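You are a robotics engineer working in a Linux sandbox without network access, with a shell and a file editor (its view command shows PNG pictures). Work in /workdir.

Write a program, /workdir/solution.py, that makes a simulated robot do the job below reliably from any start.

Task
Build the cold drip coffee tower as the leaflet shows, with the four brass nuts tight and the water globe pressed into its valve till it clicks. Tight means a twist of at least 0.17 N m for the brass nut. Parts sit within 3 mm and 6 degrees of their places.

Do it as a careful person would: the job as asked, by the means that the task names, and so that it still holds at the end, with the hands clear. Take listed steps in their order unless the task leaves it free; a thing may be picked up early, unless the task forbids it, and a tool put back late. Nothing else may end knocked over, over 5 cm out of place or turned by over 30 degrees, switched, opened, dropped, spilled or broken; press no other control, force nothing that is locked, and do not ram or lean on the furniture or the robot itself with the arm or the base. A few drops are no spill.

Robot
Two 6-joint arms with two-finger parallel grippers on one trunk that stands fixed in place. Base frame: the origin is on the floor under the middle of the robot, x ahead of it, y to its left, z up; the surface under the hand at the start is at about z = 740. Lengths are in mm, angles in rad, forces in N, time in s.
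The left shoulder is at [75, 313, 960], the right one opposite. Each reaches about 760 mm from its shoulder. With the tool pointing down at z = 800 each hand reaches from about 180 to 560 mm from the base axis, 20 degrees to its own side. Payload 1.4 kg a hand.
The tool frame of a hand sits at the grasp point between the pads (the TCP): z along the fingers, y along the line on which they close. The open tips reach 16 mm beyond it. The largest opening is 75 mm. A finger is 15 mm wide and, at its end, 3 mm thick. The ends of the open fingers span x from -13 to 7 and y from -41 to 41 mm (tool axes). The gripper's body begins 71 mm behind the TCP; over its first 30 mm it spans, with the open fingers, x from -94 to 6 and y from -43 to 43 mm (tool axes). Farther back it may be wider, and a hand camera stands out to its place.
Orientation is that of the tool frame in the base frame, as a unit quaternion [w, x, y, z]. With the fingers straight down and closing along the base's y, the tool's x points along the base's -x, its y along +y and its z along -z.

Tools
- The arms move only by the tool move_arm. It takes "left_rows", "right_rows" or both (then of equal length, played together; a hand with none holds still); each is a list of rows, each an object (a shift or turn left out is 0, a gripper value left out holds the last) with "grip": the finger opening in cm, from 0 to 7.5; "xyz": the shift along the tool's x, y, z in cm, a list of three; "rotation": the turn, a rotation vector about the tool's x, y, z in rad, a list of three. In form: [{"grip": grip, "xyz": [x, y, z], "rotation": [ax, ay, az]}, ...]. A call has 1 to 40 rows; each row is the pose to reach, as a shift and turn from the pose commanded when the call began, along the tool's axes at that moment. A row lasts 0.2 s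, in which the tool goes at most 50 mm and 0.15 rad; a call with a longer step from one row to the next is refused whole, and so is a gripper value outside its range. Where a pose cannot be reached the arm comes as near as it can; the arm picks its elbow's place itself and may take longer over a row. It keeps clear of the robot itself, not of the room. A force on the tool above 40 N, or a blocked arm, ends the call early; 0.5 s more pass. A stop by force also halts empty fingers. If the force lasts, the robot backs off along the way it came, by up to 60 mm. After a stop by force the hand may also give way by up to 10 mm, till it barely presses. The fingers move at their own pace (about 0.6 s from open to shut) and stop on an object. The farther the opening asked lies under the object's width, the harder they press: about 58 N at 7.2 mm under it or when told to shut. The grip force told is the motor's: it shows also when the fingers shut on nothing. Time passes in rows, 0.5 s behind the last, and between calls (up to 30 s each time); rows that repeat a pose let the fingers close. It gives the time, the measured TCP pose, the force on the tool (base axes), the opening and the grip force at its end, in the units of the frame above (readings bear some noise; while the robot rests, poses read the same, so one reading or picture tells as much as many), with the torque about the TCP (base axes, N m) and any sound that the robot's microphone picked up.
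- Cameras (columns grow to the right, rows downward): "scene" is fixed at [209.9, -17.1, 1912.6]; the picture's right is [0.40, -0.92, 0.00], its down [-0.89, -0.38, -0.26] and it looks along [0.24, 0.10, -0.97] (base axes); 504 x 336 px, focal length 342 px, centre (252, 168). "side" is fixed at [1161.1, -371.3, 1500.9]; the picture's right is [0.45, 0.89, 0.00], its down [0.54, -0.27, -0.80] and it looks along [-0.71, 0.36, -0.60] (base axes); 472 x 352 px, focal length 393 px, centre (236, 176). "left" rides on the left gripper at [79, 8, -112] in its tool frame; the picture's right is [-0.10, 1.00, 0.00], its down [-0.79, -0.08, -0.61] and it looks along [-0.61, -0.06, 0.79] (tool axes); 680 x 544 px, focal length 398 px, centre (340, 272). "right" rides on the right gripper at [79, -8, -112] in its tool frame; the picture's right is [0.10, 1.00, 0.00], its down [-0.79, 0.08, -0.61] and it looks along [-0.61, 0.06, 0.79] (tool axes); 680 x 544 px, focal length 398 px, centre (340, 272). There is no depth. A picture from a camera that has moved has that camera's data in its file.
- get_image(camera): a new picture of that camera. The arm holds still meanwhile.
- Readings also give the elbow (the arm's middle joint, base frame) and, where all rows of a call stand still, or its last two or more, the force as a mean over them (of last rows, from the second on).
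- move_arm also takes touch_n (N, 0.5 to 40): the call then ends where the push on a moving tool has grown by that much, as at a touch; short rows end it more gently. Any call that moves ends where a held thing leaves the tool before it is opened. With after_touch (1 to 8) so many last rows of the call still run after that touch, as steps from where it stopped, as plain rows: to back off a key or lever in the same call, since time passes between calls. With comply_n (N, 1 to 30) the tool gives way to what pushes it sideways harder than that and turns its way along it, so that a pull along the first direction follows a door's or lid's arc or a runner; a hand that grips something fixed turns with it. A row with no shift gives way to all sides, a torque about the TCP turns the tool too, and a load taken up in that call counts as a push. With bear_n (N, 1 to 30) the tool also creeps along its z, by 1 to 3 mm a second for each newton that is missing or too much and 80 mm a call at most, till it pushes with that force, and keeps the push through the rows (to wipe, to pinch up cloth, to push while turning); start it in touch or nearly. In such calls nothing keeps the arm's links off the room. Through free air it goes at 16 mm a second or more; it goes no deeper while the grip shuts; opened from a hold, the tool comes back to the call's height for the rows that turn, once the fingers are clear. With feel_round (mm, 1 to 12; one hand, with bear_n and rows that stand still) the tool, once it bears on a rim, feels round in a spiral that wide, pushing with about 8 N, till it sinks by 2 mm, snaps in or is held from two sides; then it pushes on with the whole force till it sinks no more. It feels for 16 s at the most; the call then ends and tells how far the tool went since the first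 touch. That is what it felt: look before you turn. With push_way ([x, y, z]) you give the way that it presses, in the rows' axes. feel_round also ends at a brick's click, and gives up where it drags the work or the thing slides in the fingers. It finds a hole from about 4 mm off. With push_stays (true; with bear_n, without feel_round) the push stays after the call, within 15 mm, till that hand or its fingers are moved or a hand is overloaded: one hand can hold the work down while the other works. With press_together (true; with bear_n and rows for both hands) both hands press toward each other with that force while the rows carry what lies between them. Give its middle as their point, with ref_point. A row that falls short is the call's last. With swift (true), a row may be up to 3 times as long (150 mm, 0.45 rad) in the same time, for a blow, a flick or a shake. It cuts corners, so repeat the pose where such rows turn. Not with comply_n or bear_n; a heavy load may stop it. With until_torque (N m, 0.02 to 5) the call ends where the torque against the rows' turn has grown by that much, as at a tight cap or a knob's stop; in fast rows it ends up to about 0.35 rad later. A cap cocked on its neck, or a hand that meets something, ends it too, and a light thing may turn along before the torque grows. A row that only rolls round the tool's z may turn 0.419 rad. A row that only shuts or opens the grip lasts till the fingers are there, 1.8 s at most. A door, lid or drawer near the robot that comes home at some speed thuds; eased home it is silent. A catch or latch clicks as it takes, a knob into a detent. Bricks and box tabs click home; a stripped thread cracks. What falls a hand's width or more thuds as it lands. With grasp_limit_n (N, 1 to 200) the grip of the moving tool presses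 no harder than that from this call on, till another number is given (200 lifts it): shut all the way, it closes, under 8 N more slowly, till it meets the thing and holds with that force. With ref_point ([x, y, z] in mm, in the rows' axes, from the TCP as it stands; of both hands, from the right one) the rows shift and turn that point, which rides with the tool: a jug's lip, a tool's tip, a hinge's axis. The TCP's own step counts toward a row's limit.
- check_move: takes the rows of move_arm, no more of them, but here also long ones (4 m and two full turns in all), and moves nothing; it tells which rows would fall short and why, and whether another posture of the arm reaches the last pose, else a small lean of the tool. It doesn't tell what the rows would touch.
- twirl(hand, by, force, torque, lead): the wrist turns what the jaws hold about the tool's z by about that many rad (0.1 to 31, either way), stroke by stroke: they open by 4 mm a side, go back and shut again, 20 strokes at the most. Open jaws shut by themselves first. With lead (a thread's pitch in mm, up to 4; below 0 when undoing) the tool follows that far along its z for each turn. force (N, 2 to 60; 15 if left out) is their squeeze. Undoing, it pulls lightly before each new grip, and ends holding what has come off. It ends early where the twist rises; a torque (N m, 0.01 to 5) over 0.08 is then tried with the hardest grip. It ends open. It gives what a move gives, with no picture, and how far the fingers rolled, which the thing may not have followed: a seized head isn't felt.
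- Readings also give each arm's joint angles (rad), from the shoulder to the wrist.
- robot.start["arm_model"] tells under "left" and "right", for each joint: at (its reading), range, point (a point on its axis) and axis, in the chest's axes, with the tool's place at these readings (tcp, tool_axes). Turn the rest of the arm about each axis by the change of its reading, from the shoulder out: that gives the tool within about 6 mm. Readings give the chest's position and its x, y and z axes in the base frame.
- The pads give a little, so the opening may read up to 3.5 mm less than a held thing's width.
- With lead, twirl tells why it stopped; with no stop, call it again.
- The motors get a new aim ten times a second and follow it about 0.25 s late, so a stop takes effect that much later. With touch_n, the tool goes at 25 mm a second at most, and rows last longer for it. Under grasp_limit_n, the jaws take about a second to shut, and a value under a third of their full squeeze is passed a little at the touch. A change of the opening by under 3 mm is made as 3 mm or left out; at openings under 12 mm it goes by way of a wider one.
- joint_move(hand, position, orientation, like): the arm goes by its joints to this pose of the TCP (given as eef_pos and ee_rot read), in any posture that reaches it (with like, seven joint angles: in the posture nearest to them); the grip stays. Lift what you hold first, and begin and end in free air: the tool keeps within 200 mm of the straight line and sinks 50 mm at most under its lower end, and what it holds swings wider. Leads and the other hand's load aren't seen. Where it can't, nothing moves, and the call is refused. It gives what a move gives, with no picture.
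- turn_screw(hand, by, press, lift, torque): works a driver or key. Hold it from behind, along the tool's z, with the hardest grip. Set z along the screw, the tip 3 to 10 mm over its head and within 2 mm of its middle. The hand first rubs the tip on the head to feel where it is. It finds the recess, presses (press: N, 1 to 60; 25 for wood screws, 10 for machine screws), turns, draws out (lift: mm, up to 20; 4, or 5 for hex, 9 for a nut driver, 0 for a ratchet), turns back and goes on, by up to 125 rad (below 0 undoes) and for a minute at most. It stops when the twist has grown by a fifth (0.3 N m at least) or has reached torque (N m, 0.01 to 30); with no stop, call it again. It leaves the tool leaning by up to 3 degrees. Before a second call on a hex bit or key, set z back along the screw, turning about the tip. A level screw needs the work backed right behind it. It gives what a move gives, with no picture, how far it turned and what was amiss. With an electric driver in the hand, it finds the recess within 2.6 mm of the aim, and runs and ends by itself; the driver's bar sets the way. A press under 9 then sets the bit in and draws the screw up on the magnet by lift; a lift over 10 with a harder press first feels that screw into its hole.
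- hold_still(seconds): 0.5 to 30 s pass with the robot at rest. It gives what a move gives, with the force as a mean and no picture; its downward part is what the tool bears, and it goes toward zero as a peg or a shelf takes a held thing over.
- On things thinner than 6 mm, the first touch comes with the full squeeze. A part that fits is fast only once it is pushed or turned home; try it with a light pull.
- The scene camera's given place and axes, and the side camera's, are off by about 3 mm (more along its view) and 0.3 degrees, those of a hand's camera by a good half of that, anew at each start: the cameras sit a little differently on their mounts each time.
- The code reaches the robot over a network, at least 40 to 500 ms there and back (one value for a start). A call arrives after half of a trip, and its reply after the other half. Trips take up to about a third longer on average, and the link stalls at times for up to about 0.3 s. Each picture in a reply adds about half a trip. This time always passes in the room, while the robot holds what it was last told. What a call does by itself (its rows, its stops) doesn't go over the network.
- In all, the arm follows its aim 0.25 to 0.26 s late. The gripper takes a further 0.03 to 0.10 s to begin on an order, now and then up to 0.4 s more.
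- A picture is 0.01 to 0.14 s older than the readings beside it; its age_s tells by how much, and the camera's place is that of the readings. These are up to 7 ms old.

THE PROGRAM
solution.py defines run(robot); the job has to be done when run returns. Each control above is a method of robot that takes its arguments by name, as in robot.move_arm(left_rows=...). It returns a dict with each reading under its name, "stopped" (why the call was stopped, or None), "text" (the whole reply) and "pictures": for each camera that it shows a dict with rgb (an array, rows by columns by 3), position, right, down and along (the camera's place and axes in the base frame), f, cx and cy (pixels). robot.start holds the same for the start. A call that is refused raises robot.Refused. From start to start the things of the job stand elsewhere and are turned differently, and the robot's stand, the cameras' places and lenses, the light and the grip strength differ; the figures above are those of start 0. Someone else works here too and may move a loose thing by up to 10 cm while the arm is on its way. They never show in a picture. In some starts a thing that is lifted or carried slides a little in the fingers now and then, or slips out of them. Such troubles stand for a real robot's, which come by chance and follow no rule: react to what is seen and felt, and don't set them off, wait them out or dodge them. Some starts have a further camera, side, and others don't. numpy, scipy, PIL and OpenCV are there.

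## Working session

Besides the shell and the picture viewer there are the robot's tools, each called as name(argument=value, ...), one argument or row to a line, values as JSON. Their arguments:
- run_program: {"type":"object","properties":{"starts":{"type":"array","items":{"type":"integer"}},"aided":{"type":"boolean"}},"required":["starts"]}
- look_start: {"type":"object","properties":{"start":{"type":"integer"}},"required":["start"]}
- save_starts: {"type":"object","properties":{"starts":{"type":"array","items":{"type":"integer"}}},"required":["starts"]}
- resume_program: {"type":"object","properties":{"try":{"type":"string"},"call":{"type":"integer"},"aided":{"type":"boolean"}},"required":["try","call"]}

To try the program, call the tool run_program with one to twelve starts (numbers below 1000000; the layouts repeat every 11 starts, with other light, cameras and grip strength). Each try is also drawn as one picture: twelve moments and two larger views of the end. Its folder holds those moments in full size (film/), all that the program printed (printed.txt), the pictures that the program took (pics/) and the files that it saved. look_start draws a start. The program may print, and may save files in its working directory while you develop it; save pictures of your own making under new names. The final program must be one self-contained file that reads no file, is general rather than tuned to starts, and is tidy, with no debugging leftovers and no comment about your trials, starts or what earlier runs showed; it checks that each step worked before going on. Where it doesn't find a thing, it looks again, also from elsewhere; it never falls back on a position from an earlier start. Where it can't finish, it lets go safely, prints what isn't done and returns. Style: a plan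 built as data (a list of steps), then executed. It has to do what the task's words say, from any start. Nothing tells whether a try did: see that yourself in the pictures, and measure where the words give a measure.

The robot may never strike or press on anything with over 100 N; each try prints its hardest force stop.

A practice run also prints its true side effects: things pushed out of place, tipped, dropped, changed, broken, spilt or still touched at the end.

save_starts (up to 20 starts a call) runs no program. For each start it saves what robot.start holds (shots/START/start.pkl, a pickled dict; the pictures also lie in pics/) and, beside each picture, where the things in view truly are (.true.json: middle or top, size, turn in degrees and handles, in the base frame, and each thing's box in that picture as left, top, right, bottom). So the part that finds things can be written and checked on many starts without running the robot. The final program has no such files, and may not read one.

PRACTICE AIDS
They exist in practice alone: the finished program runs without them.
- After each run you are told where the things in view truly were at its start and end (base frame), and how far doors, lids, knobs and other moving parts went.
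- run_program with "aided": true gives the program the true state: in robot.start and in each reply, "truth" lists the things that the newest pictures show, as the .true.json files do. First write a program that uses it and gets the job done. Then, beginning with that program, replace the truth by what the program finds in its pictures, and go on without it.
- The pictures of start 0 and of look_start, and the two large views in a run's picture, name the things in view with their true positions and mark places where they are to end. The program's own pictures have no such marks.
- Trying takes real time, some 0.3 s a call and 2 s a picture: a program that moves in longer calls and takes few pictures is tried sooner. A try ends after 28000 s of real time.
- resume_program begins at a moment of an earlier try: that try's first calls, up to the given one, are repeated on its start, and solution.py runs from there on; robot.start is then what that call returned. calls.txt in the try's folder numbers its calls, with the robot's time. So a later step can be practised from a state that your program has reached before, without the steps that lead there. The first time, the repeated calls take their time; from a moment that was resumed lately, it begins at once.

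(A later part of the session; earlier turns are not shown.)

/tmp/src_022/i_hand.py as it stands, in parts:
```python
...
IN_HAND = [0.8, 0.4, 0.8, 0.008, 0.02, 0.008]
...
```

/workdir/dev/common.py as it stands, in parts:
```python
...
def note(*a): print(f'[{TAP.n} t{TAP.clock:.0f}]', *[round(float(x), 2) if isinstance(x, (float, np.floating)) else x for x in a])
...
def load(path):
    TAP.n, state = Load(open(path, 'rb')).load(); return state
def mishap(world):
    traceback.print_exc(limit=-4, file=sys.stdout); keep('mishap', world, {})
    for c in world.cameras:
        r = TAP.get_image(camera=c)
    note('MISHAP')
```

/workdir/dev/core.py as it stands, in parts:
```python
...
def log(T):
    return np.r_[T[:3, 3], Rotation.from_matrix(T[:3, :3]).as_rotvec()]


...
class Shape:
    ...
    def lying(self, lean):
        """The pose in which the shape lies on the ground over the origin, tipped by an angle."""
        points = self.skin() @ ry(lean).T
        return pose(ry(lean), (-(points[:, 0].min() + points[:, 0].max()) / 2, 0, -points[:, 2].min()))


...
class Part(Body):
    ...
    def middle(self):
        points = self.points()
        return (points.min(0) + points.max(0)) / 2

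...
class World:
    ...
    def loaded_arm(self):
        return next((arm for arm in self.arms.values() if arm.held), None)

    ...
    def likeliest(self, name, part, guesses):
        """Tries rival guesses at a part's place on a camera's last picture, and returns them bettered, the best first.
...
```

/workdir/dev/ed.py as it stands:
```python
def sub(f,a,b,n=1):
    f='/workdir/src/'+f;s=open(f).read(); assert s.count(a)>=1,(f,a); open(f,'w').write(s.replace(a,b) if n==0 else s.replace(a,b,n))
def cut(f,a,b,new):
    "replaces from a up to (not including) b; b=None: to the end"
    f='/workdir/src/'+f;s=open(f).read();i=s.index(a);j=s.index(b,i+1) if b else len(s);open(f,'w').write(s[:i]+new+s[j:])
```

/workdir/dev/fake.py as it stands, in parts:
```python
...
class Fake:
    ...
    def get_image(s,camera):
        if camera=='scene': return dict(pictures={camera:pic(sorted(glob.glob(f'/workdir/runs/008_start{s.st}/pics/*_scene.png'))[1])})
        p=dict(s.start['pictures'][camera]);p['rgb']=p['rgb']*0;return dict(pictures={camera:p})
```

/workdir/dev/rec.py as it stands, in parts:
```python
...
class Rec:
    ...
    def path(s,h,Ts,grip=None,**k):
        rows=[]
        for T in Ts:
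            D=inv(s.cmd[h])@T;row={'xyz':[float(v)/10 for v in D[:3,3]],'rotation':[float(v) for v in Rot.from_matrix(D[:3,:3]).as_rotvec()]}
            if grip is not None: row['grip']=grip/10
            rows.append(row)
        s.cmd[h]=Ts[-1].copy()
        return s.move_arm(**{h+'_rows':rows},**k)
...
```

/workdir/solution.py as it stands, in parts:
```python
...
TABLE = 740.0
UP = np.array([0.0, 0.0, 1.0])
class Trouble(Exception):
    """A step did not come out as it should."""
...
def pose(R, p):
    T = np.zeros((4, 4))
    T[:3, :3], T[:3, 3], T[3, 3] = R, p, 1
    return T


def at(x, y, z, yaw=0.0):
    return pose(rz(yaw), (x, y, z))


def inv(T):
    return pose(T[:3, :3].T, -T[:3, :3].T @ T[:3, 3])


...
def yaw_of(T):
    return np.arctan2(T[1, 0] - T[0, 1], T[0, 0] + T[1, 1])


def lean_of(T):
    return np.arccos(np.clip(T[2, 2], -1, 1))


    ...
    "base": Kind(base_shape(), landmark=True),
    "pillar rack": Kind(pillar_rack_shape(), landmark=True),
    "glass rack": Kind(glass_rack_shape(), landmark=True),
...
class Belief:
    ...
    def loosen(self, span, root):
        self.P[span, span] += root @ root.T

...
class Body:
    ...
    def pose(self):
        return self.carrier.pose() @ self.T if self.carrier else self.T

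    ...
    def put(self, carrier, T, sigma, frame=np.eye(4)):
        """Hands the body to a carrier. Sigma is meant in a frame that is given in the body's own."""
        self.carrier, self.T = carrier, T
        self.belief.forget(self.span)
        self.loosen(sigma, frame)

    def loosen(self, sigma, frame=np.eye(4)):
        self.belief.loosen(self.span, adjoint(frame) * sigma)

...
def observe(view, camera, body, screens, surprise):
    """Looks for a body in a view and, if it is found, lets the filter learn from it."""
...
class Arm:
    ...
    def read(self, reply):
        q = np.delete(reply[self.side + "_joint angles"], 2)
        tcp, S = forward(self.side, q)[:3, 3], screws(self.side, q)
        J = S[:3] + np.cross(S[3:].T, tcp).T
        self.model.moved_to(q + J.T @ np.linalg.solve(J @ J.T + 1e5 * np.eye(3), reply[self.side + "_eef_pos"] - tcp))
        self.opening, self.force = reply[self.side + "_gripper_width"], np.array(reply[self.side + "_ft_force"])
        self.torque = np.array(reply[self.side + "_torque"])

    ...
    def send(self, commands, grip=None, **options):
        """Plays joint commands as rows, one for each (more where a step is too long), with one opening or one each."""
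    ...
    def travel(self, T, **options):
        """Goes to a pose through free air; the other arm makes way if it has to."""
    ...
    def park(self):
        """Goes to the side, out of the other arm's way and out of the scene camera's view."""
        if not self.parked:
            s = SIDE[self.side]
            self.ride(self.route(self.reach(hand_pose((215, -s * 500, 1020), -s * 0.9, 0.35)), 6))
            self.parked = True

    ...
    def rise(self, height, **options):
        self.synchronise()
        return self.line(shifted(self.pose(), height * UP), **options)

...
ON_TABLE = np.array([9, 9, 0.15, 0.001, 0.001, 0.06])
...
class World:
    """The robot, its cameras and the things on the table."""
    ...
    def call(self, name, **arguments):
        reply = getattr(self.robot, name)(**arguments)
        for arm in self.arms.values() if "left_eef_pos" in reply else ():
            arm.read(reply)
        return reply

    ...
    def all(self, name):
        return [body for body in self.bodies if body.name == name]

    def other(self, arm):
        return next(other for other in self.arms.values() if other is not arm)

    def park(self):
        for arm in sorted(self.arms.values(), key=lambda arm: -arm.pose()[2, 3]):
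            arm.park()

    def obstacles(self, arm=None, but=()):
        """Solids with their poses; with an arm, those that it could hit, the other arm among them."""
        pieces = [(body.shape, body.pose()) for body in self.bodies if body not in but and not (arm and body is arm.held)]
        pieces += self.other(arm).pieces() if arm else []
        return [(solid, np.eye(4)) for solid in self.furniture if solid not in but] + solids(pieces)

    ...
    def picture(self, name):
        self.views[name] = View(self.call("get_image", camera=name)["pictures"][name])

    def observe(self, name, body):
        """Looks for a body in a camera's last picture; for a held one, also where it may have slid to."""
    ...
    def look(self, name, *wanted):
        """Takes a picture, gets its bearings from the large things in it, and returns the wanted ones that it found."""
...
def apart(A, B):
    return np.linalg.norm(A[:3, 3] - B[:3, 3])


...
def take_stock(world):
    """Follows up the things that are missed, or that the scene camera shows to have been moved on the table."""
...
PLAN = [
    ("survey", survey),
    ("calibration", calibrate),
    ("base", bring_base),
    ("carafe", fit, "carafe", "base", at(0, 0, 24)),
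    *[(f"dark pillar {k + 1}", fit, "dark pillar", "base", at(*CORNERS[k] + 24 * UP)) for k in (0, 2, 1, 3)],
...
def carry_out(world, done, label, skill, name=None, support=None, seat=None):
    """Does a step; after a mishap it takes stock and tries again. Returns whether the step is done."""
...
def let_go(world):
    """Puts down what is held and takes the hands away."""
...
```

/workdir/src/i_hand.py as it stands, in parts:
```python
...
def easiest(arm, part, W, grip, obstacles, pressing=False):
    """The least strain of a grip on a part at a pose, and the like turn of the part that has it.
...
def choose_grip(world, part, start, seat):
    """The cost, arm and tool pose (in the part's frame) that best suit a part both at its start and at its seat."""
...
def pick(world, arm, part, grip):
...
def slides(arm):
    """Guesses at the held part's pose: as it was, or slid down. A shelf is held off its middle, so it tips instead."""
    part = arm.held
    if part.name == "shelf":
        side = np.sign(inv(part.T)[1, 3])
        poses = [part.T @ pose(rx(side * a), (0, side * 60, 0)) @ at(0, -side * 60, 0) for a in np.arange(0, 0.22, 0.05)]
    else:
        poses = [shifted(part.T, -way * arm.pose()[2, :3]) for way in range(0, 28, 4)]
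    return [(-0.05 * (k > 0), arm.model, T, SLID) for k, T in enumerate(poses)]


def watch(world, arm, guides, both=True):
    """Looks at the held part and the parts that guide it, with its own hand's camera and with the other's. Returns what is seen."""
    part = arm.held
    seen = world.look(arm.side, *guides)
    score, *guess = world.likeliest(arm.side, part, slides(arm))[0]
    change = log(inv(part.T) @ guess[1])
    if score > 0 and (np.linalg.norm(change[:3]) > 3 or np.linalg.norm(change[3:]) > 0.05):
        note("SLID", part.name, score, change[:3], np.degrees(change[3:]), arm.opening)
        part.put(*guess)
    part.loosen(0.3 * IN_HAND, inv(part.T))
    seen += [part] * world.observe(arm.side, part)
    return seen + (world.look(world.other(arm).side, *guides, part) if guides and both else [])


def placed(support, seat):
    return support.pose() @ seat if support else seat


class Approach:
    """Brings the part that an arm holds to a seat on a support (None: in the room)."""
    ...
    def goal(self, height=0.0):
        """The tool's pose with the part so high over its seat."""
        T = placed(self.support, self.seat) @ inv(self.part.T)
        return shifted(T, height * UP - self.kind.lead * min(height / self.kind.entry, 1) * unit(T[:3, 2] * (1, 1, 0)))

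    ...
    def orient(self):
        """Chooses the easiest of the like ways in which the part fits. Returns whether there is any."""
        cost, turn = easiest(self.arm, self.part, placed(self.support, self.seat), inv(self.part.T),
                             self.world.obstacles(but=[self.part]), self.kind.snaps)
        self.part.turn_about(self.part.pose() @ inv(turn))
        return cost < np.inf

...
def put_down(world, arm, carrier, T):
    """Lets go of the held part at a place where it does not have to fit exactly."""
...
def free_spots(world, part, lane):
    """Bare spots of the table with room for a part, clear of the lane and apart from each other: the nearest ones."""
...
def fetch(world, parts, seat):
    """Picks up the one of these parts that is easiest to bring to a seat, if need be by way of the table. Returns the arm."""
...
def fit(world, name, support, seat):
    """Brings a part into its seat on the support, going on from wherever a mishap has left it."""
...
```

```bash
cd /workdir && cat src/k_*.py src/z_*.py dev/common.py dev/x9.py dev/build.py dev/r.sh dev/o.sh dev/g.sh
```

```text
# ---------------------------------------------------------------------------------- the nuts

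PITCH, THREAD = 1.0, 6.4
CLEAR, LIGHT = 38.0, 20.5       # openings
TIGHT, AIMED = 0.35, 0.45       # N m as read, which includes about 0.1 of the joints' friction


class Swing:
    """A hand that turns a nut. It can't point straight down on top of the tower, so it leans and swings about the nut."""

    def __init__(self, world, nut):
        """Chooses the arm and tilt that give the widest stroke."""
        self.nut, self.middle, choices = nut, 0.0, []
        obstacles, turns = world.obstacles(but=[nut]), np.arange(-1.5, 1.51, 0.05)
        for self.arm, self.tilt in itertools.product(world.arms.values(), np.radians((30, 37, 44, 51, 58))):
            for free, run in itertools.groupby(turns, lambda turn: self.free(turn, obstacles)):
                run = list(run)
                half = min((run[-1] - run[0]) / 2 - 0.03, 1.15)
                if free and half > 0.25:
                    choices.append((half - 0.6 * self.tilt, self.arm.side, self.tilt, np.mean(run), half))
        if not choices:
            raise Trouble("no hand can turn the nut")
        _, side, self.tilt, self.middle, self.half = max(choices)
        self.arm = world.arms[side]
        note("swing", side, np.degrees(self.tilt), self.middle, self.half)

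    def pose(self, turn, lift=0.0):
        point = apply(self.nut.pose(), (0, 0, 8.3 + lift))
        radial = np.arctan2(*(point - shoulder(self.arm.side))[1::-1])
        return hand_pose(point, radial + self.middle + turn, self.tilt) @ at(*-TIPS)

    def free(self, turn, obstacles):
        q, room = self.arm.model.solve(self.pose(turn, 3))
        return room > 0.07 and self.arm.clearance([q], obstacles, which=np.s_[1:4])[0] > 14

    def joints(self, turns):
        return [self.arm.reach(self.pose(turn)) for turn in turns]

    def go(self, turn):
        now = yaw_of(self.arm.pose() @ inv(self.pose(0)))
        self.arm.follow(self.joints(np.linspace(now, turn, int(abs(turn - now) / 0.12) + 4)[1:]))

    def run_down(self, count, lowest):
        """Makes so many strokes with a light grip, which slips, or walks off the nut, once that is home."""
        arm, nut = self.arm, self.nut
        self.go(self.half)
        commands, grips = [arm.command], [CLEAR]
        for _ in range(count):
            nut.T[2, 3] = max(nut.T[2, 3] - PITCH * self.half / np.pi, lowest)
            for way, rows, push, grip in ((1, 13, -UP, LIGHT), (-1, 10, 0 * UP, CLEAR)):
                qs = self.joints(way * self.half * np.cos(np.linspace(0, np.pi, rows)))
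                commands += commands[-1:] + arm.leading(qs[0], qs[1:], push)[:-1]
                grips += [grip] * rows
        stopped = arm.send(commands[1:] + commands[-1:], grip=grips[1:] + [CLEAR], swift=True)["stopped"]
        if stopped and "left the tool" not in stopped:
            raise Trouble("the hand was stopped at a nut")
        if stopped:
            arm.grip(CLEAR)
            self.go(self.half)

    def wrench(self):
        """Turns the nut with the full grip, a little at a time, if and as far as it resists. Returns the most that it took."""
        arm, twists = self.arm, [0.0]
        turns = np.arange(min(self.half, 0.6), -self.half, -0.05)
        self.go(turns[0])
        arm.shake(self.pose(turns[0]))
        arm.grip(0)
        for turn in turns[1:]:
            stopped = arm.send(arm.leading(arm.q, self.joints([turn]), twist=-1000 * max(twists[-1] - 0.1, 0)))["stopped"]
            twists.append((arm.torque - np.cross(arm.pose()[:3, :3] @ TIPS, arm.force) / 1000)[2])
            if stopped or twists[-1] > AIMED or len(twists) > 9 and max(twists[-4:]) < 0.19:
                break
        note("twists", np.array(twists), arm.force, arm.opening)
        if max(twists) > 0.25:
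            # The pillar has turned along in its holes; going back a little centres it again.
            arm.follow(self.joints(turn + np.array([0.05, 0.1, 0.15])))
        arm.grip(CLEAR)
        return max(twists)


def screw(world, name, pillar, seat):
    """Sets a nut on a pillar's stud and turns it till it is tight."""
    nut = fit(world, name, pillar, shifted(seat, THREAD * UP))
    swing, down, twist, tight = Swing(world, nut), seat[2, 3], 0.0, 0
    arm = swing.arm

    def thread_left():
        nut.put(pillar, at(0, 0, nut.T[2, 3]), [0.25, 0.25, 1.2, 0.004, 0.004, 0.01])
        if nut not in world.look(arm.side, nut):
            raise nut.missed()
        note("thread", nut.T[:3, 3])
        return nut.T[2, 3] - down

    arm.travel(swing.pose(0, 25), grip=CLEAR)
    left = thread_left()
    arm.line(swing.pose(0), step=5)
    for _ in range(16):
        if twist < 0.28:
            swing.run_down(int(np.clip((left - 0.6) / PITCH * np.pi / swing.half, 3, 7)), down)
            left = thread_left()
        twist = swing.wrench() if left < 2 else 0.0
        tight += twist > TIGHT
        if twist > AIMED or tight > 1:
            swing.go(0)
            arm.line(swing.pose(0, 28), step=8)
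            return nut
    raise Trouble("a nut does not get tight")


# ---------------------------------------------------------------------------------- the plan
# A step is a label and a skill; for a part, also its kind, the label of what it sits on, and its seat there.

PLAN = [
    ("survey", survey),
    ("calibration", calibrate),
    ("base", bring_base),
    ("carafe", fit, "carafe", "base", at(0, 0, 24)),
    *[(f"dark pillar {k + 1}", fit, "dark pillar", "base", at(*CORNERS[k] + 24 * UP)) for k in (0, 2, 1, 3)],
    ("lower shelf", fit, "shelf", "base", at(0, 0, 144)),
    ("cup", fit, "cup", "lower shelf", at(0, 0, 12)),
    ("filter", fit, "filter", "cup", at(0, 0, 4)),
    *[(f"pale pillar {k}", fit, "pale pillar", f"dark pillar {k}", at(0, 0, 132)) for k in (1, 3, 2, 4)],
    ("upper shelf", fit, "shelf", "base", at(0, 0, 266)),
    *[(f"nut {k}", screw, "nut", f"pale pillar {k}", at(0, 0, 122)) for k in (1, 2, 3, 4)],
    ("valve", fit, "valve", "upper shelf", at(0, 0, 12)),
    ("globe", fit, "globe", "valve", at(0, 0, 26.5)),
    ("lid", fit, "lid", "globe", at(0, 0, 76.5)),
    ("hands clear", World.park),
]
ATTEMPTS = 8


def carry_out(world, done, label, skill, name=None, support=None, seat=None):
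    """Does a step; after a mishap it takes stock and tries again. Returns whether the step is done."""
    for attempt in range(ATTEMPTS):
        try:
            if attempt and "survey" in done:
                take_stock(world)
            done[label] = skill(world, name, done[support], seat) if name else skill(world)
            keep(label, world, done)
            return True
        except (Trouble, world.robot.Refused, ValueError) as trouble:
            print(f"{label}: {trouble}")
            world.mishaps += 1
            mishap(world)
    return False


def let_go(world):
    """Puts down what is held and takes the hands away."""
    for arm in world.arms.values():
        with contextlib.suppress(Trouble, world.robot.Refused):
            if arm.held:
                put_down(world, arm, *arm.held.home)
        with contextlib.suppress(Trouble, world.robot.Refused):
            arm.park()


def run(robot):
    world, done = World(robot), {}
    if all(carry_out(world, done, *step) for step in PLAN):
        print("The tower is built.")
    else:
        let_go(world)
        print("Not done:", ", ".join(label for label, *_ in PLAN if label not in done))
import sys, pickle, time, traceback
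np.set_printoptions(precision=2, suppress=True, linewidth=200)
class Tap:
    "counts and logs the robot's calls"
    def __init__(s, robot):
        s.r, s.start, s.Refused, s.log, s.n, s.clock = robot, robot.start, robot.Refused, [], 0, 0
    def __getattr__(s, name):
        def f(**k):
            s.n += 1
            r = getattr(s.r, name)(**k)
            s.clock = r.get('clock', s.clock)
            s.log.append((s.n, name, k, {a: b for a, b in r.items() if a != 'pictures'}))
            return r
        return f
    def save(s):
        pickle.dump(s.log, open('log.pkl', 'wb'))
def true_things(robot):
    tr = {}
    for t in robot.start['truth']:
        if all(np.linalg.norm(np.subtract(t['centre'], u['centre'])) > 5 for u in tr.get(t['name'], [])):
            tr.setdefault(t['name'], []).append(t)
    return tr
def aim(side, target, dist, heading, tilt, uv=(340, 130)):
    T = hand_pose((0, 0, 0), heading, tilt); C = T @ mount(side)
    d = unit(C[:3, :3] @ [(uv[0] - 340) / 398.5, (uv[1] - 272) / 398.5, 1])
    return shifted(T, np.array(target) - d * dist - C[:3, 3])
SHOTS, CORN = [], {}
def note(*a): print(f'[{TAP.n} t{TAP.clock:.0f}]', *[round(float(x), 2) if isinstance(x, (float, np.floating)) else x for x in a])
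def report(view, camera, body, fit, screens):
    ok = fit is not None and fit.score >= body.kind.least and fit.surprise <= 40
    exp0 = inv(camera.pose()) @ body.pose()
    d = camera.pose()[:3, :3] @ (fit.X[:3, 3] - exp0[:3, 3]) if fit else None
    print(f'      {camera.name} {body.name}', 'ok' if ok else 'NO', f'{fit.score:.2f} s{fit.surprise:.0f} n{len(fit.points)} d{d.round(1)}' if fit else '')
    X = fit.X if fit else exp0; e = view.visible(body.shape, X, screens)
    SHOTS.append(dict(n=TAP.n, cam=camera.name, name=body.name, ok=ok, X=X, exp=exp0, C=camera.pose(), score=fit.score if fit else 0, px=view.trace(e, X)[0].astype(np.float32), screens=[(CORN.setdefault(id(s), s.hull.points[s.hull.vertices].astype(np.float32)), T) for s, T in screens], cast=view.cast))
def guarded(f):
    def run(robot):
        global TAP
        out = sys.stdout; sys.stdout = open('out.txt', 'w', buffering=1); TAP = tap = Tap(robot); t = time.time()
        try: f(tap)
        except Exception as e: traceback.print_exc(file=sys.stdout); print(repr(e), file=out)
        tap.save(); pickle.dump(SHOTS, open('shots.pkl', 'wb')); print('calls', tap.n, 'clock', tap.clock, 'real', round(time.time() - t), file=out); sys.stdout = out
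    return run
class Keep(pickle.Pickler):
    def persistent_id(s, o):
        if isinstance(o, type) and globals().get(o.__name__) is o and o.__module__ == Tap.__module__: return ('cls', o.__name__)
        if isinstance(o, Tap): return ('robot',)
        if isinstance(o, View): return ('view', cv2.imencode('.png', o.rgb if o.rgb.shape[1] < 600 else o.rgb * 0)[1].tobytes(), o.f, *map(float, o.centre + .5), o.place.tolist(), float(o.cast))
        for n, k in KINDS.items():
            if o is k: return ('kind', n)
            if o is k.shape: return ('shape', n)
class Load(pickle.Unpickler):
    def persistent_load(s, p):
        if p[0] == 'view': return View(dict(zip(('right', 'down', 'along', 'position'), np.array(p[5])[:3].T), rgb=cv2.imdecode(np.frombuffer(p[1], np.uint8), 1), f=p[2], cx=p[3], cy=p[4]), type('E', (), dict(cast=p[6])))
        return {'cls': lambda: globals()[p[1]], 'robot': lambda: TAP, 'kind': lambda: KINDS[p[1]], 'shape': lambda: KINDS[p[1]].shape}[p[0]]()
def keep(label, *state):
    Keep(open(f'state_{TAP.n}_{label.replace(" ", "_")}.pkl', 'wb')).dump((TAP.n, state))
def load(path):
    TAP.n, state = Load(open(path, 'rb')).load(); return state
def mishap(world):
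    traceback.print_exc(limit=-4, file=sys.stdout); keep('mishap', world, {})
    for c in world.cameras:
        r = TAP.get_image(camera=c)
    note('MISHAP')
_run = run
@guarded
def run(robot): _run(robot)
#!/usr/bin/env python3
"build.py [tail.py]: src/*.py -> dev/core.py ; solution.py = core + dev tail, or the final file"
import glob,sys
src=''.join(open(f).read() for f in sorted(glob.glob('/workdir/src/*.py')))
open('/workdir/dev/core.py','w').write(src)
if len(sys.argv)>1:
    tail='' if sys.argv[1]=='final' else '\n\n'+''.join(open(f).read() for f in sys.argv[1:])
    open('/workdir/solution.py','w').write(src.rstrip()+'\n'+tail)
#!/bin/bash
# r.sh run label tail.py : builds solution.py to resume from a checkpoint
f=$(ls /workdir/runs/$1/state_*_$2.pkl | tail -1); echo "STATE = '$f'" > /tmp/state.py
cd /workdir && python3 dev/build.py dev/common.py /tmp/state.py dev/$3; echo $f
#!/bin/bash
# o.sh run [from-pattern] [lines]: the notes of a run
grep -v '^      ' /workdir/runs/$1/out.txt | sed 's/  */ /g;s/\[ /[/g;s/ \]/]/g' | sed -n "/${2:-.}/,\$p" | head -${3:-60} | cut -c1-200
#!/bin/bash
# g.sh run first last [all]: notes between two call numbers
awk -v a=$2 -v b=$3 -v all=$4 '/^\[[0-9]+ t/{split(substr($1,2),x," ");n=x[1]+0} n>=a&&n<=b&&(all||!/^      /)&&!/^  File|^    [^ ]|^Traceback|^(solution\.)?Trouble|^ *[~^]+$/' /workdir/runs/$1/out.txt | sed 's/  */ /g;s/\[ /[/g;s/ \]/]/g' | uniq | cut -c1-170
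```

```bash
cd /workdir && cat dev/slid2.py; cat dev/ld.py; cat dev/an.py | head -60; ls runs | tail -15; df -h /workdir | tail -1
```

```text
"slide hypotheses on recorded own-camera pictures"
from slid import *
def hyps(s,name,side,exp0):
    C=s['C'];W=C@exp0;hand=C@inv(mount(side))
    if name=='shelf':
        sd=np.sign((inv(W)@hand)[1,3]);return [exp0@pose(rx(sd*a),(0,sd*60,0))@at(0,-sd*60,0) for a in np.arange(0,.22,.05)]
    return [inv(C)@shifted(W,-w*UP) for w in range(0,28,4)]
for d in sorted(glob.glob(f'/workdir/runs/{sys.argv[1]}_start*'),key=lambda d:int(d.split('start')[1]))[int(sys.argv[2])::2]:
    H=list(held_shots(d));off=np.median([o[2] for h in H for o in h[4]],0);S=shots(d);n=0;t0=time.time()
    for a,name,side,tilt,out in H:
        for s,t,e1,e0 in [o for o in out if o[0]['cam']==side][:2]:
            exp0=[u for u in S if u['n']==s['n'] and u['name']==name and np.linalg.norm(u['exp'][:3,3]-s['exp'][:3,3])<1][0]['exp']
            v=shot_view(s);sc=shot_screens(s);res=[];n+=1
            for k,X in enumerate(hyps(s,name,side,exp0)):
                A=adjoint(pose((s['C']@X)[:3,:3].T,0))*SLID;sp=A@A.T+np.diag(np.square([.3,.3,.3,.002,.002,.002]))
                f=v.search(KINDS[name].shape,X,sp,sc);ok=f and f.score>=KINDS[name].least and f.surprise<40
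                res.append((-.05*(k>0)+(f.score-.004*f.surprise if ok else 0),k,f.X if ok else X))
            b=max(res,key=lambda r:r[0]);ch=log(inv(exp0)@b[2]);slid=b[0]>0 and (np.linalg.norm(ch[:3])>3 or np.linalg.norm(ch[3:])>.05)
            err=t['centre']-apply(s['C']@b[2],(0,0,TN[name][1]))-off
            if slid or b[0]<=0 or np.linalg.norm(e0-off)>4.5 or t['tilt']>3:
                print(d[-7:],s['n'],name,'SLID' if slid else '-',np.array([r[0]*10 for r in res]),'ch',ch[:3],np.degrees(ch[3:]),'prior',e0-off,'err',err,'tilt',t['tilt'],round(np.degrees(lean_of(s['C']@b[2])),1),flush=True)
    print(d[-7:],n,'shots',round((time.time()-t0)/n,2),'s each')
"loads a checkpoint offline"
import glob,sys,io,contextlib
exec(open('/workdir/dev/core.py').read()); exec(open('/workdir/dev/common.py').read())
class _T: n=0; clock=0
TAP=_T()
def state(run,label): return load(sorted(glob.glob(f'/workdir/runs/{run}/state_*_{label}.pkl'))[-1])
from core import *
import pickle,json,glob,time
np.set_printoptions(precision=3,suppress=True,linewidth=170)
def cam_pose(p): return pose(Rotation.from_matrix(np.array([p['right'],p['down'],p['along']]).T).as_matrix(),p['position'])
def pic(f):
    p=json.load(open(f[:-3]+'json'));p['rgb']=np.ascontiguousarray(cv2.imread(f)[:,:,::-1]);return p
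def truth(tr,name,j=0,z=740):
    t=[t for t in tr if t['name']==name][j];return at(*t['centre'][:2],z,np.radians(t['yaw']))
def start_truth(s):
    T={}
    for f in sorted(glob.glob(f'/workdir/shots/{s%11}/pics/*.true.json'))[::-1]:
        for t in json.load(open(f))['things']: T.setdefault((t['name'],tuple(t['centre'])),t)
    return list(T.values())
def draw(view,items,sc=2,im=None,screens=(),col=(255,0,255)):
    im=cv2.resize(view.rgb[:,:,::-1],None,fx=sc,fy=sc,interpolation=cv2.INTER_CUBIC) if im is None else im
    for sh,X in items:
        for u in view.trace(view.visible(sh,X,screens),X)[0]: cv2.circle(im,tuple(np.round(((u+.5)*sc-.5)*16).astype(int)),12,col,-1,cv2.LINE_AA,4)
    return im
def sheet(ims,cols,out='/workdir/v/a.png'):
    H=max(i.shape[0] for i in ims);W=max(i.shape[1] for i in ims)
    ims=[cv2.copyMakeBorder(i,0,H-i.shape[0],0,W-i.shape[1],0) for i in ims]
    while len(ims)%cols: ims.append(ims[0]*0)
    cv2.imwrite(out,np.vstack([np.hstack(ims[i:i+cols]) for i in range(0,len(ims),cols)]))
def rectify(view,X,box,ppm=6,origin=(0,0,0),axes=((1,0,0),(0,1,0)),grid=0):
    xs=np.arange(box[0],box[1],1/ppm);ys=np.arange(box[3],box[2],-1/ppm);G=np.stack(np.meshgrid(xs,ys),-1).reshape(-1,2)
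    M=view.project(apply(X,G@np.array(axes,float)+origin)).reshape(len(ys),len(xs),2).astype(np.float32)
    im=cv2.remap(np.ascontiguousarray(view.rgb[:,:,::-1]),M[...,0],M[...,1],cv2.INTER_CUBIC)
    if grid:
        for y in range(int(np.ceil(box[2]/grid))*grid,box[3],grid):
            r=int((box[3]-y)*ppm);im[r:r+1,::6]=(0,0,255);cv2.putText(im,str(y),(0,r),0,.4,(0,0,255))
        for x in range(int(np.ceil(box[0]/grid))*grid,box[1],grid): im[::6,int((x-box[0])*ppm)]=(0,0,255)
    return im
def edge_score(v,sh,X,screens=()):
    e=v.visible(sh,X,screens)
    if len(e)==0: return 0,0
    d,w=v.match(*v.trace(e,X),2,sh.warmth);return np.sum(w*np.exp(-d*d/(2*.6**2))),len(e)
def tune(make,p,views,keys=None,steps=(1,.5,.25,.1),sig=(3,3,.3,.003,.003,.05)):
    "views: [view, X, screens]"
    exp0=[e[1].copy() for e in views]
    def tot(p):
        sh=make(**p);a=np.sum([edge_score(v,sh,X,sc) for v,X,sc in views],0);return a[0]/a[1]
    for st in steps:
      for rep in range(2):
        sh=make(**p)
        if sig is not None:
          for e,X0 in zip(views,exp0):
            f=e[0].refine(sh,e[1],X0,np.diag(np.square(sig)),e[2],(4,3,2))
            if f: e[1]=f.X
        b=tot(p)
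        for key in keys or p:
            for sg in(1,-1):
                while True:
                    q=dict(p);q[key]+=sg*st;c=tot(q)
                    if c<=b: break
                    p,b=q,c
    print(round(b,3),{k:round(v,2) for k,v in p.items()},flush=True)
    return p
def shots(run):
    d=glob.glob(f'/workdir/runs/{run}*')[0] if '/' not in run else run
    S=pickle.load(open(d+'/shots.pkl','rb'))
020_start0
021_start0
022_start0
023_start0
023_start1
023_start10
023_start11
023_start2
023_start3
023_start4
023_start5
023_start6
023_start7
023_start8
023_start9
/dev/vda        252G  4.7G   77G   6% /
```

```bash
cd /workdir && grep -n "TN" dev/slid.py | head -3; cat dev/ed.py; cat dev/dry.py; sed -n 60,100p dev/an.py; python3 - <<'E'
import pickle
L=pickle.load(open('/workdir/runs/023_start7/log.pkl','rb'))
for n,name,k,r in L[::-1]:
    if name=='get_image' and k['camera']=='scene':
        for t in r['truth'][:30]: print({a:b for a,b in t.items() if a in('name','centre','yaw','tilt','size')})
        break
E
```

```text
5:TN={'dark pillar':('dark pillar',66),'pale pillar':('pale pillar',66),'shelf':('tower shelf',6),'cup':('glass grounds cup',16),'filter':('white filter disc',38),'nut':('brass nut',7.7),'valve':('brass drip valve',-3),'globe':('glass water globe',33),'lid':('globe lid',16),'carafe':('amber carafe',45),'base':('stone tower base',14)}
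23:            tr=L[n][3].get('truth',[]);W=s['C']@s['X'];c=apply(W,(0,0,TN[name][1]))
24:            ts=[t for t in tr if t['name']==TN[name][0]]
def sub(f,a,b,n=1):
    f='/workdir/src/'+f;s=open(f).read(); assert s.count(a)>=1,(f,a); open(f,'w').write(s.replace(a,b) if n==0 else s.replace(a,b,n))
def cut(f,a,b,new):
    "replaces from a up to (not including) b; b=None: to the end"
    f='/workdir/src/'+f;s=open(f).read();i=s.index(a);j=s.index(b,i+1) if b else len(s);open(f,'w').write(s[:i]+new+s[j:])
"dry run of the whole plan with perfect perception: tests the planners"
import sys,core
from fake import *
T0=time.time();_ob=core.World.observe
def note(*a):
    if a[0] in('fit','aside','drag','base at','swing'): print(f'  [{time.time()-T0:.0f}s t{R.t:.0f}]',*[round(float(x),2) if isinstance(x,(float,np.floating)) else x for x in a],flush=True)
core.note=note;core.keep=lambda *a:0
def mishap(w): raise
core.mishap=mishap
core.press=lambda arm:print('   give',arm.give(arm.q,TIPS,-30*UP)) or True
core.Swing.wrench=lambda *a:1
core.World.likeliest=lambda w,name,part,g:[(2,*g[0][1:])]
core.World.observe=lambda w,name,part,least=0:_ob(w,name,part,least) if name=='scene' else True
core.World.look=lambda w,name,*wanted:list(w.parts)
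core.Arm.FRICTION=np.zeros(6);core.Arm.holding=lambda a,q,push=0,twist=0:q
def grip(arm,opening):
    if opening==0: opening=R.width
    arm.synchronise();return arm.send([arm.q],grip=opening)
core.Arm.grip=grip
_pick=core.pick
def pick(w,arm,body,g): R.width=body.kind.width;_pick(w,arm,body,g)
core.pick=pick
def tow(w,base,corner,track):
    c,arm,g=core.choose_pinch(w,corner,track,w.obstacles(but=[base]));print('  tow',corner[:2],arm and arm.side,round(c,2),track[0][:2,3].round(),round(np.degrees(yaw_of(track[0]))),'->',track[-1][:2,3].round(),round(np.degrees(yaw_of(track[-1]))),f'{time.time()-T0:.0f}s');base.T=track[-1]
core.tow=tow
for st in map(int,sys.argv[1:]):
    R=Fake(st);w=World(R);print('start',st)
    try:
        done={}
        for step in PLAN:
            if not carry_out(w,done,*step): break
    except Trouble as e:
        import traceback;print('TROUBLE',e,[f.name for f in traceback.extract_tb(e.__traceback__)])
    S=pickle.load(open(d+'/shots.pkl','rb'))
    ns=[e[0] for e in pickle.load(open(d+'/log.pkl','rb')) if e[1]=='get_image']
    fs=sorted(glob.glob(d+'/pics/*.png'),key=lambda f:int(f.split('/')[-1].split('_')[0]))[-len(ns):];m=dict(zip(ns,fs))
    for s in S: s['file']=m.get(s['n']) or m[max(n for n in ns if n<=s['n'])]
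    return S
@functools.lru_cache(None)
def first_view(d,cam): return View(pic(sorted(glob.glob(f'{d}/*_{cam}.png'),key=lambda f:int(f.split('/')[-1].split('_')[0]))[0]))
def shot_view(s): return View(pic(s['file']),first_view(s['file'].rsplit('/',1)[0],s['cam']))
def shot_screens(s): return [(Solid(p.astype(float)),T) for p,T in s['screens']]
def crop(s,size=300,over=True,shape=None,X=None,pad=1.25):
    v=shot_view(s);X=s['X'] if X is None else X;sh=shape or KINDS[s['name']].shape
    u=v.project(apply(X,sh.skin()));c=(u.min(0)+u.max(0))/2;h=max((u.max(0)-u.min(0)).max()/2*pad,15);k=size/2/h
    M=np.array([[k,0,size/2-k*c[0]],[0,k,size/2-k*c[1]]])
    im=cv2.warpAffine(np.ascontiguousarray(v.rgb[:,:,::-1]),M,(size,size),flags=cv2.INTER_CUBIC)
    if over:
        px=s['px'] if shape is None and X is s['X'] else v.trace(v.visible(sh,X,shot_screens(s)),X)[0]
        for p in px: cv2.circle(im,tuple(np.round(((p-c)*k+size/2)*16).astype(int)),14,(255,0,255) if s['ok'] else (0,0,255),-1,cv2.LINE_AA,4)
    cv2.putText(im,f"{s['n']} {s['cam'][0]} {s['score']:.2f}",(2,12),0,.4,(0,255,255))
    return im
def files(run):
    d='/workdir/runs/'+run;L=pickle.load(open(d+'/log.pkl','rb'));ns=[e[0] for e in L if e[1]=='get_image']
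    return dict(zip(ns,sorted(glob.glob(d+'/pics/*.png'),key=lambda f:int(f.split('/')[-1].split('_')[0]))[-len(ns):]))
{'name': 'stone tower base', 'centre': [437.0, 4.0, 754.0], 'size': [174.0, 124.0, 29.0], 'yaw': -66.0, 'tilt': 0}
{'name': 'amber carafe', 'centre': [437.0, 4.0, 808.0], 'size': [78.0, 78.0, 90.0], 'yaw': -83.0, 'tilt': 0}
{'name': 'pale pillar', 'centre': [424.0, -78.0, 961.0], 'size': [20.0, 20.0, 132.0], 'yaw': -156.0, 'tilt': 0}
{'name': 'dark pillar', 'centre': [449.0, 86.0, 829.0], 'size': [20.0, 20.0, 160.0], 'yaw': -155.0, 'tilt': 0}
{'name': 'pale pillar', 'centre': [449.0, 86.0, 961.0], 'size': [20.0, 20.0, 132.0], 'yaw': -155.0, 'tilt': 0}
{'name': 'dark pillar', 'centre': [367.0, 49.0, 829.0], 'size': [20.0, 20.0, 160.0], 'yaw': -156.0, 'tilt': 0}
{'name': 'pale pillar', 'centre': [367.0, 49.0, 961.0], 'size': [20.0, 20.0, 132.0], 'yaw': -156.0, 'tilt': 0}
{'name': 'dark pillar', 'centre': [507.0, -41.0, 829.0], 'size': [20.0, 20.0, 160.0], 'yaw': -155.0, 'tilt': 0}
{'name': 'pale pillar', 'centre': [506.0, -41.0, 961.0], 'size': [20.0, 20.0, 132.0], 'yaw': -155.0, 'tilt': 0}
{'name': 'tower shelf', 'centre': [385.0, 480.0, 756.0], 'size': [170.0, 120.0, 12.0], 'yaw': -5.0, 'tilt': 10}
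{'name': 'tower shelf', 'centre': [437.0, 4.0, 889.0], 'size': [170.0, 120.0, 12.0], 'yaw': -66.0, 'tilt': 0}
{'name': 'glass grounds cup', 'centre': [437.0, 4.0, 911.0], 'size': [54.0, 54.0, 92.0], 'yaw': -84.0, 'tilt': 0}
{'name': 'white filter disc', 'centre': [436.0, 4.0, 936.0], 'size': [47.0, 47.0, 76.0], 'yaw': -106.0, 'tilt': 0}
{'name': 'brass drip valve', 'centre': [640.0, -201.0, 777.0], 'size': [54.0, 50.0, 50.0], 'yaw': -98.0, 'tilt': 0}
{'name': 'globe lid', 'centre': [462.0, -371.0, 756.0], 'size': [56.0, 56.0, 32.0], 'yaw': -66.0, 'tilt': 0}
{'name': 'brass nut', 'centre': [341.0, -200.0, 748.0], 'size': [24.0, 24.0, 17.0], 'yaw': -103.0, 'tilt': 0}
```

```bash
cd /workdir && cat > /tmp/e.py <<'E'
import sys;sys.path.insert(0,'/workdir/dev')
from ed import *
cut('i_hand.py','def watch(','def placed(','''def watch(world, arm, guides, both=True):
    """Looks at the held part and the parts that guide it, with its own hand's camera and with the other's. Returns what is seen."""
    part, seen = arm.held, []
    for camera in [arm.side] + [world.other(arm).side] * (both and bool(guides)):
        seen += world.look(camera, *guides)
        if part not in seen:
            score, *guess = world.likeliest(camera, part, slides(arm))[0]
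            change = log(inv(part.T) @ guess[1])
            if score > part.kind.least and (np.linalg.norm(change[:3]) > 3 or np.linalg.norm(change[3:]) > 0.05):
                note("SLID", camera, part.name, score, change[:3], np.degrees(change[3:]), arm.opening)
                part.put(*guess)
            part.loosen(0.3 * IN_HAND, inv(part.T))
        seen += [part] * world.observe(camera, part)
    return seen


''')
sub('i_hand.py','for way in range(0, 28, 4)]','for way in (0, -4, *range(4, 28, 4))]')
E
python3 /tmp/e.py
cat > dev/x10.py <<'E'
TN={'dark pillar':'dark pillar','pale pillar':'pale pillar','shelf':'tower shelf','nut':'brass nut','lid':'globe lid','filter':'white filter disc'}
def tr(world, part, what):
    r = TAP.get_image(camera='scene')
    ts = [t for t in r['truth'] if t['name'] == TN[part.name]]
    t = min(ts, key=lambda t: apart(np.array(t['centre']), part.middle()), default=None)
    note('TRUE', what, part.name, t and (t['centre'], t['yaw'], t['tilt']), 'mine', part.middle(), np.degrees(lean_of(part.pose())), np.degrees(yaw_of(part.pose())))
def drop(world, part, rng, height, leans, over=None):
    world.park(); world.picture('scene')
    spots = free_spots(world, part, []) if over is None else [over]
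    for _ in range(60):
        spot = spots[rng.integers(len(spots))]
        T = at(*(spot + height * UP), rng.uniform(0, 6.3)) @ part.shape.lying(rng.uniform(*leans))
        cost, arm, grip = choose_grip(world, part, part.pose(), T)
        if cost < np.inf: break
    else: raise Trouble('no drop')
    pick(world, arm, part, grip)
    way = Approach(world, arm, None, T); way.orient(); arm.travel(way.goal())
    part.bound = part.home
    arm.send([arm.command] * 4, grip=part.kind.opening); arm.held = None
    part.put(None, at(*part.middle()[:2], TABLE, yaw_of(part.pose())), ON_TABLE); part.doubted = True
    arm.rise(40)
    note('DROPPED', part.name, T[:3, 3], np.degrees(lean_of(T)))
def recover(world, part, seat):
    take_stock(world); tr(world, part, 'found')
    arm = world.loaded_arm() or fetch(world, [part], seat)
    note('FETCHED', np.degrees(lean_of(part.pose())))
    watch(world, arm, []); note('tilt in hand', np.degrees(np.arccos(-part.T[2, 2])))
    world.other(arm).park(); world.picture('scene')
    for spot in free_spots(world, part, []):
        for yaw in (0, 1.57):
            if easiest(arm, part, at(*spot, yaw), inv(part.T), world.obstacles(but=[part]))[0] < np.inf:
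                put_down(world, arm, None, at(*spot, yaw)); take_stock(world); tr(world, part, 'end'); return
    put_down(world, arm, *part.home); take_stock(world); tr(world, part, 'end home')
@guarded
def run(robot):
    world, done = World(robot), {}
    rng = np.random.default_rng(int(robot.start['left_eef_pos'][0] * 10))
    if not all(carry_out(world, done, *step) for step in PLAN[:3]): return
    base = done['base']; nuts = sorted(world.all('nut'), key=lambda n: n.middle()[0])
    def test(label, part, height, leans, then, over=None):
        try: drop(world, part, rng, height, leans, over)
        except Trouble as e:
            print(label, 'drop failed', e); mishap(world)
        ok = carry_out(world, done, label, then); note('RESULT', label, ok)
        if world.loaded_arm(): let_go(world)
    test('n0', nuts[0], 15, (1.3, 2.0), lambda w: recover(w, nuts[0], base.pose() @ at(70, 45, 284)))
    p = world.all('dark pillar')[rng.integers(4)]
    def pillar(w):
        take_stock(w); tr(w, p, 'found')
        for o in w.all('dark pillar'): o.fitted = o is not p
        fit(w, 'dark pillar', base, at(70, 45, 24)); tr(w, p, 'end')
    test('p', p, 50, (0.2, 0.7), pillar)
    test('n1', nuts[1], 150, (0, 2), lambda w: recover(w, nuts[1], base.pose() @ at(-70, 45, 284)))
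    s = min(world.all('shelf'), key=lambda s: s.middle()[0]); rack = world.all('pillar rack')[0]
    def shelf(w):
        take_stock(w); tr(w, s, 'found'); arm = w.loaded_arm() or fetch(w, [s], base.pose() @ at(0, 0, 200))
        watch(w, arm, []); note('in hand', np.degrees(lean_of(s.pose()))); put_down(w, arm, *s.home); take_stock(w); tr(w, s, 'end')
    test('s', s, 30, (0, 0.1), shelf, s.middle() * (1, 1, 0) + TABLE * UP + (0, -25, 0))
E
python3 dev/build.py dev/common.py dev/x10.py && python3 -c "import ast;ast.parse(open('/workdir/solution.py').read())"
```

```text
(no output)
```

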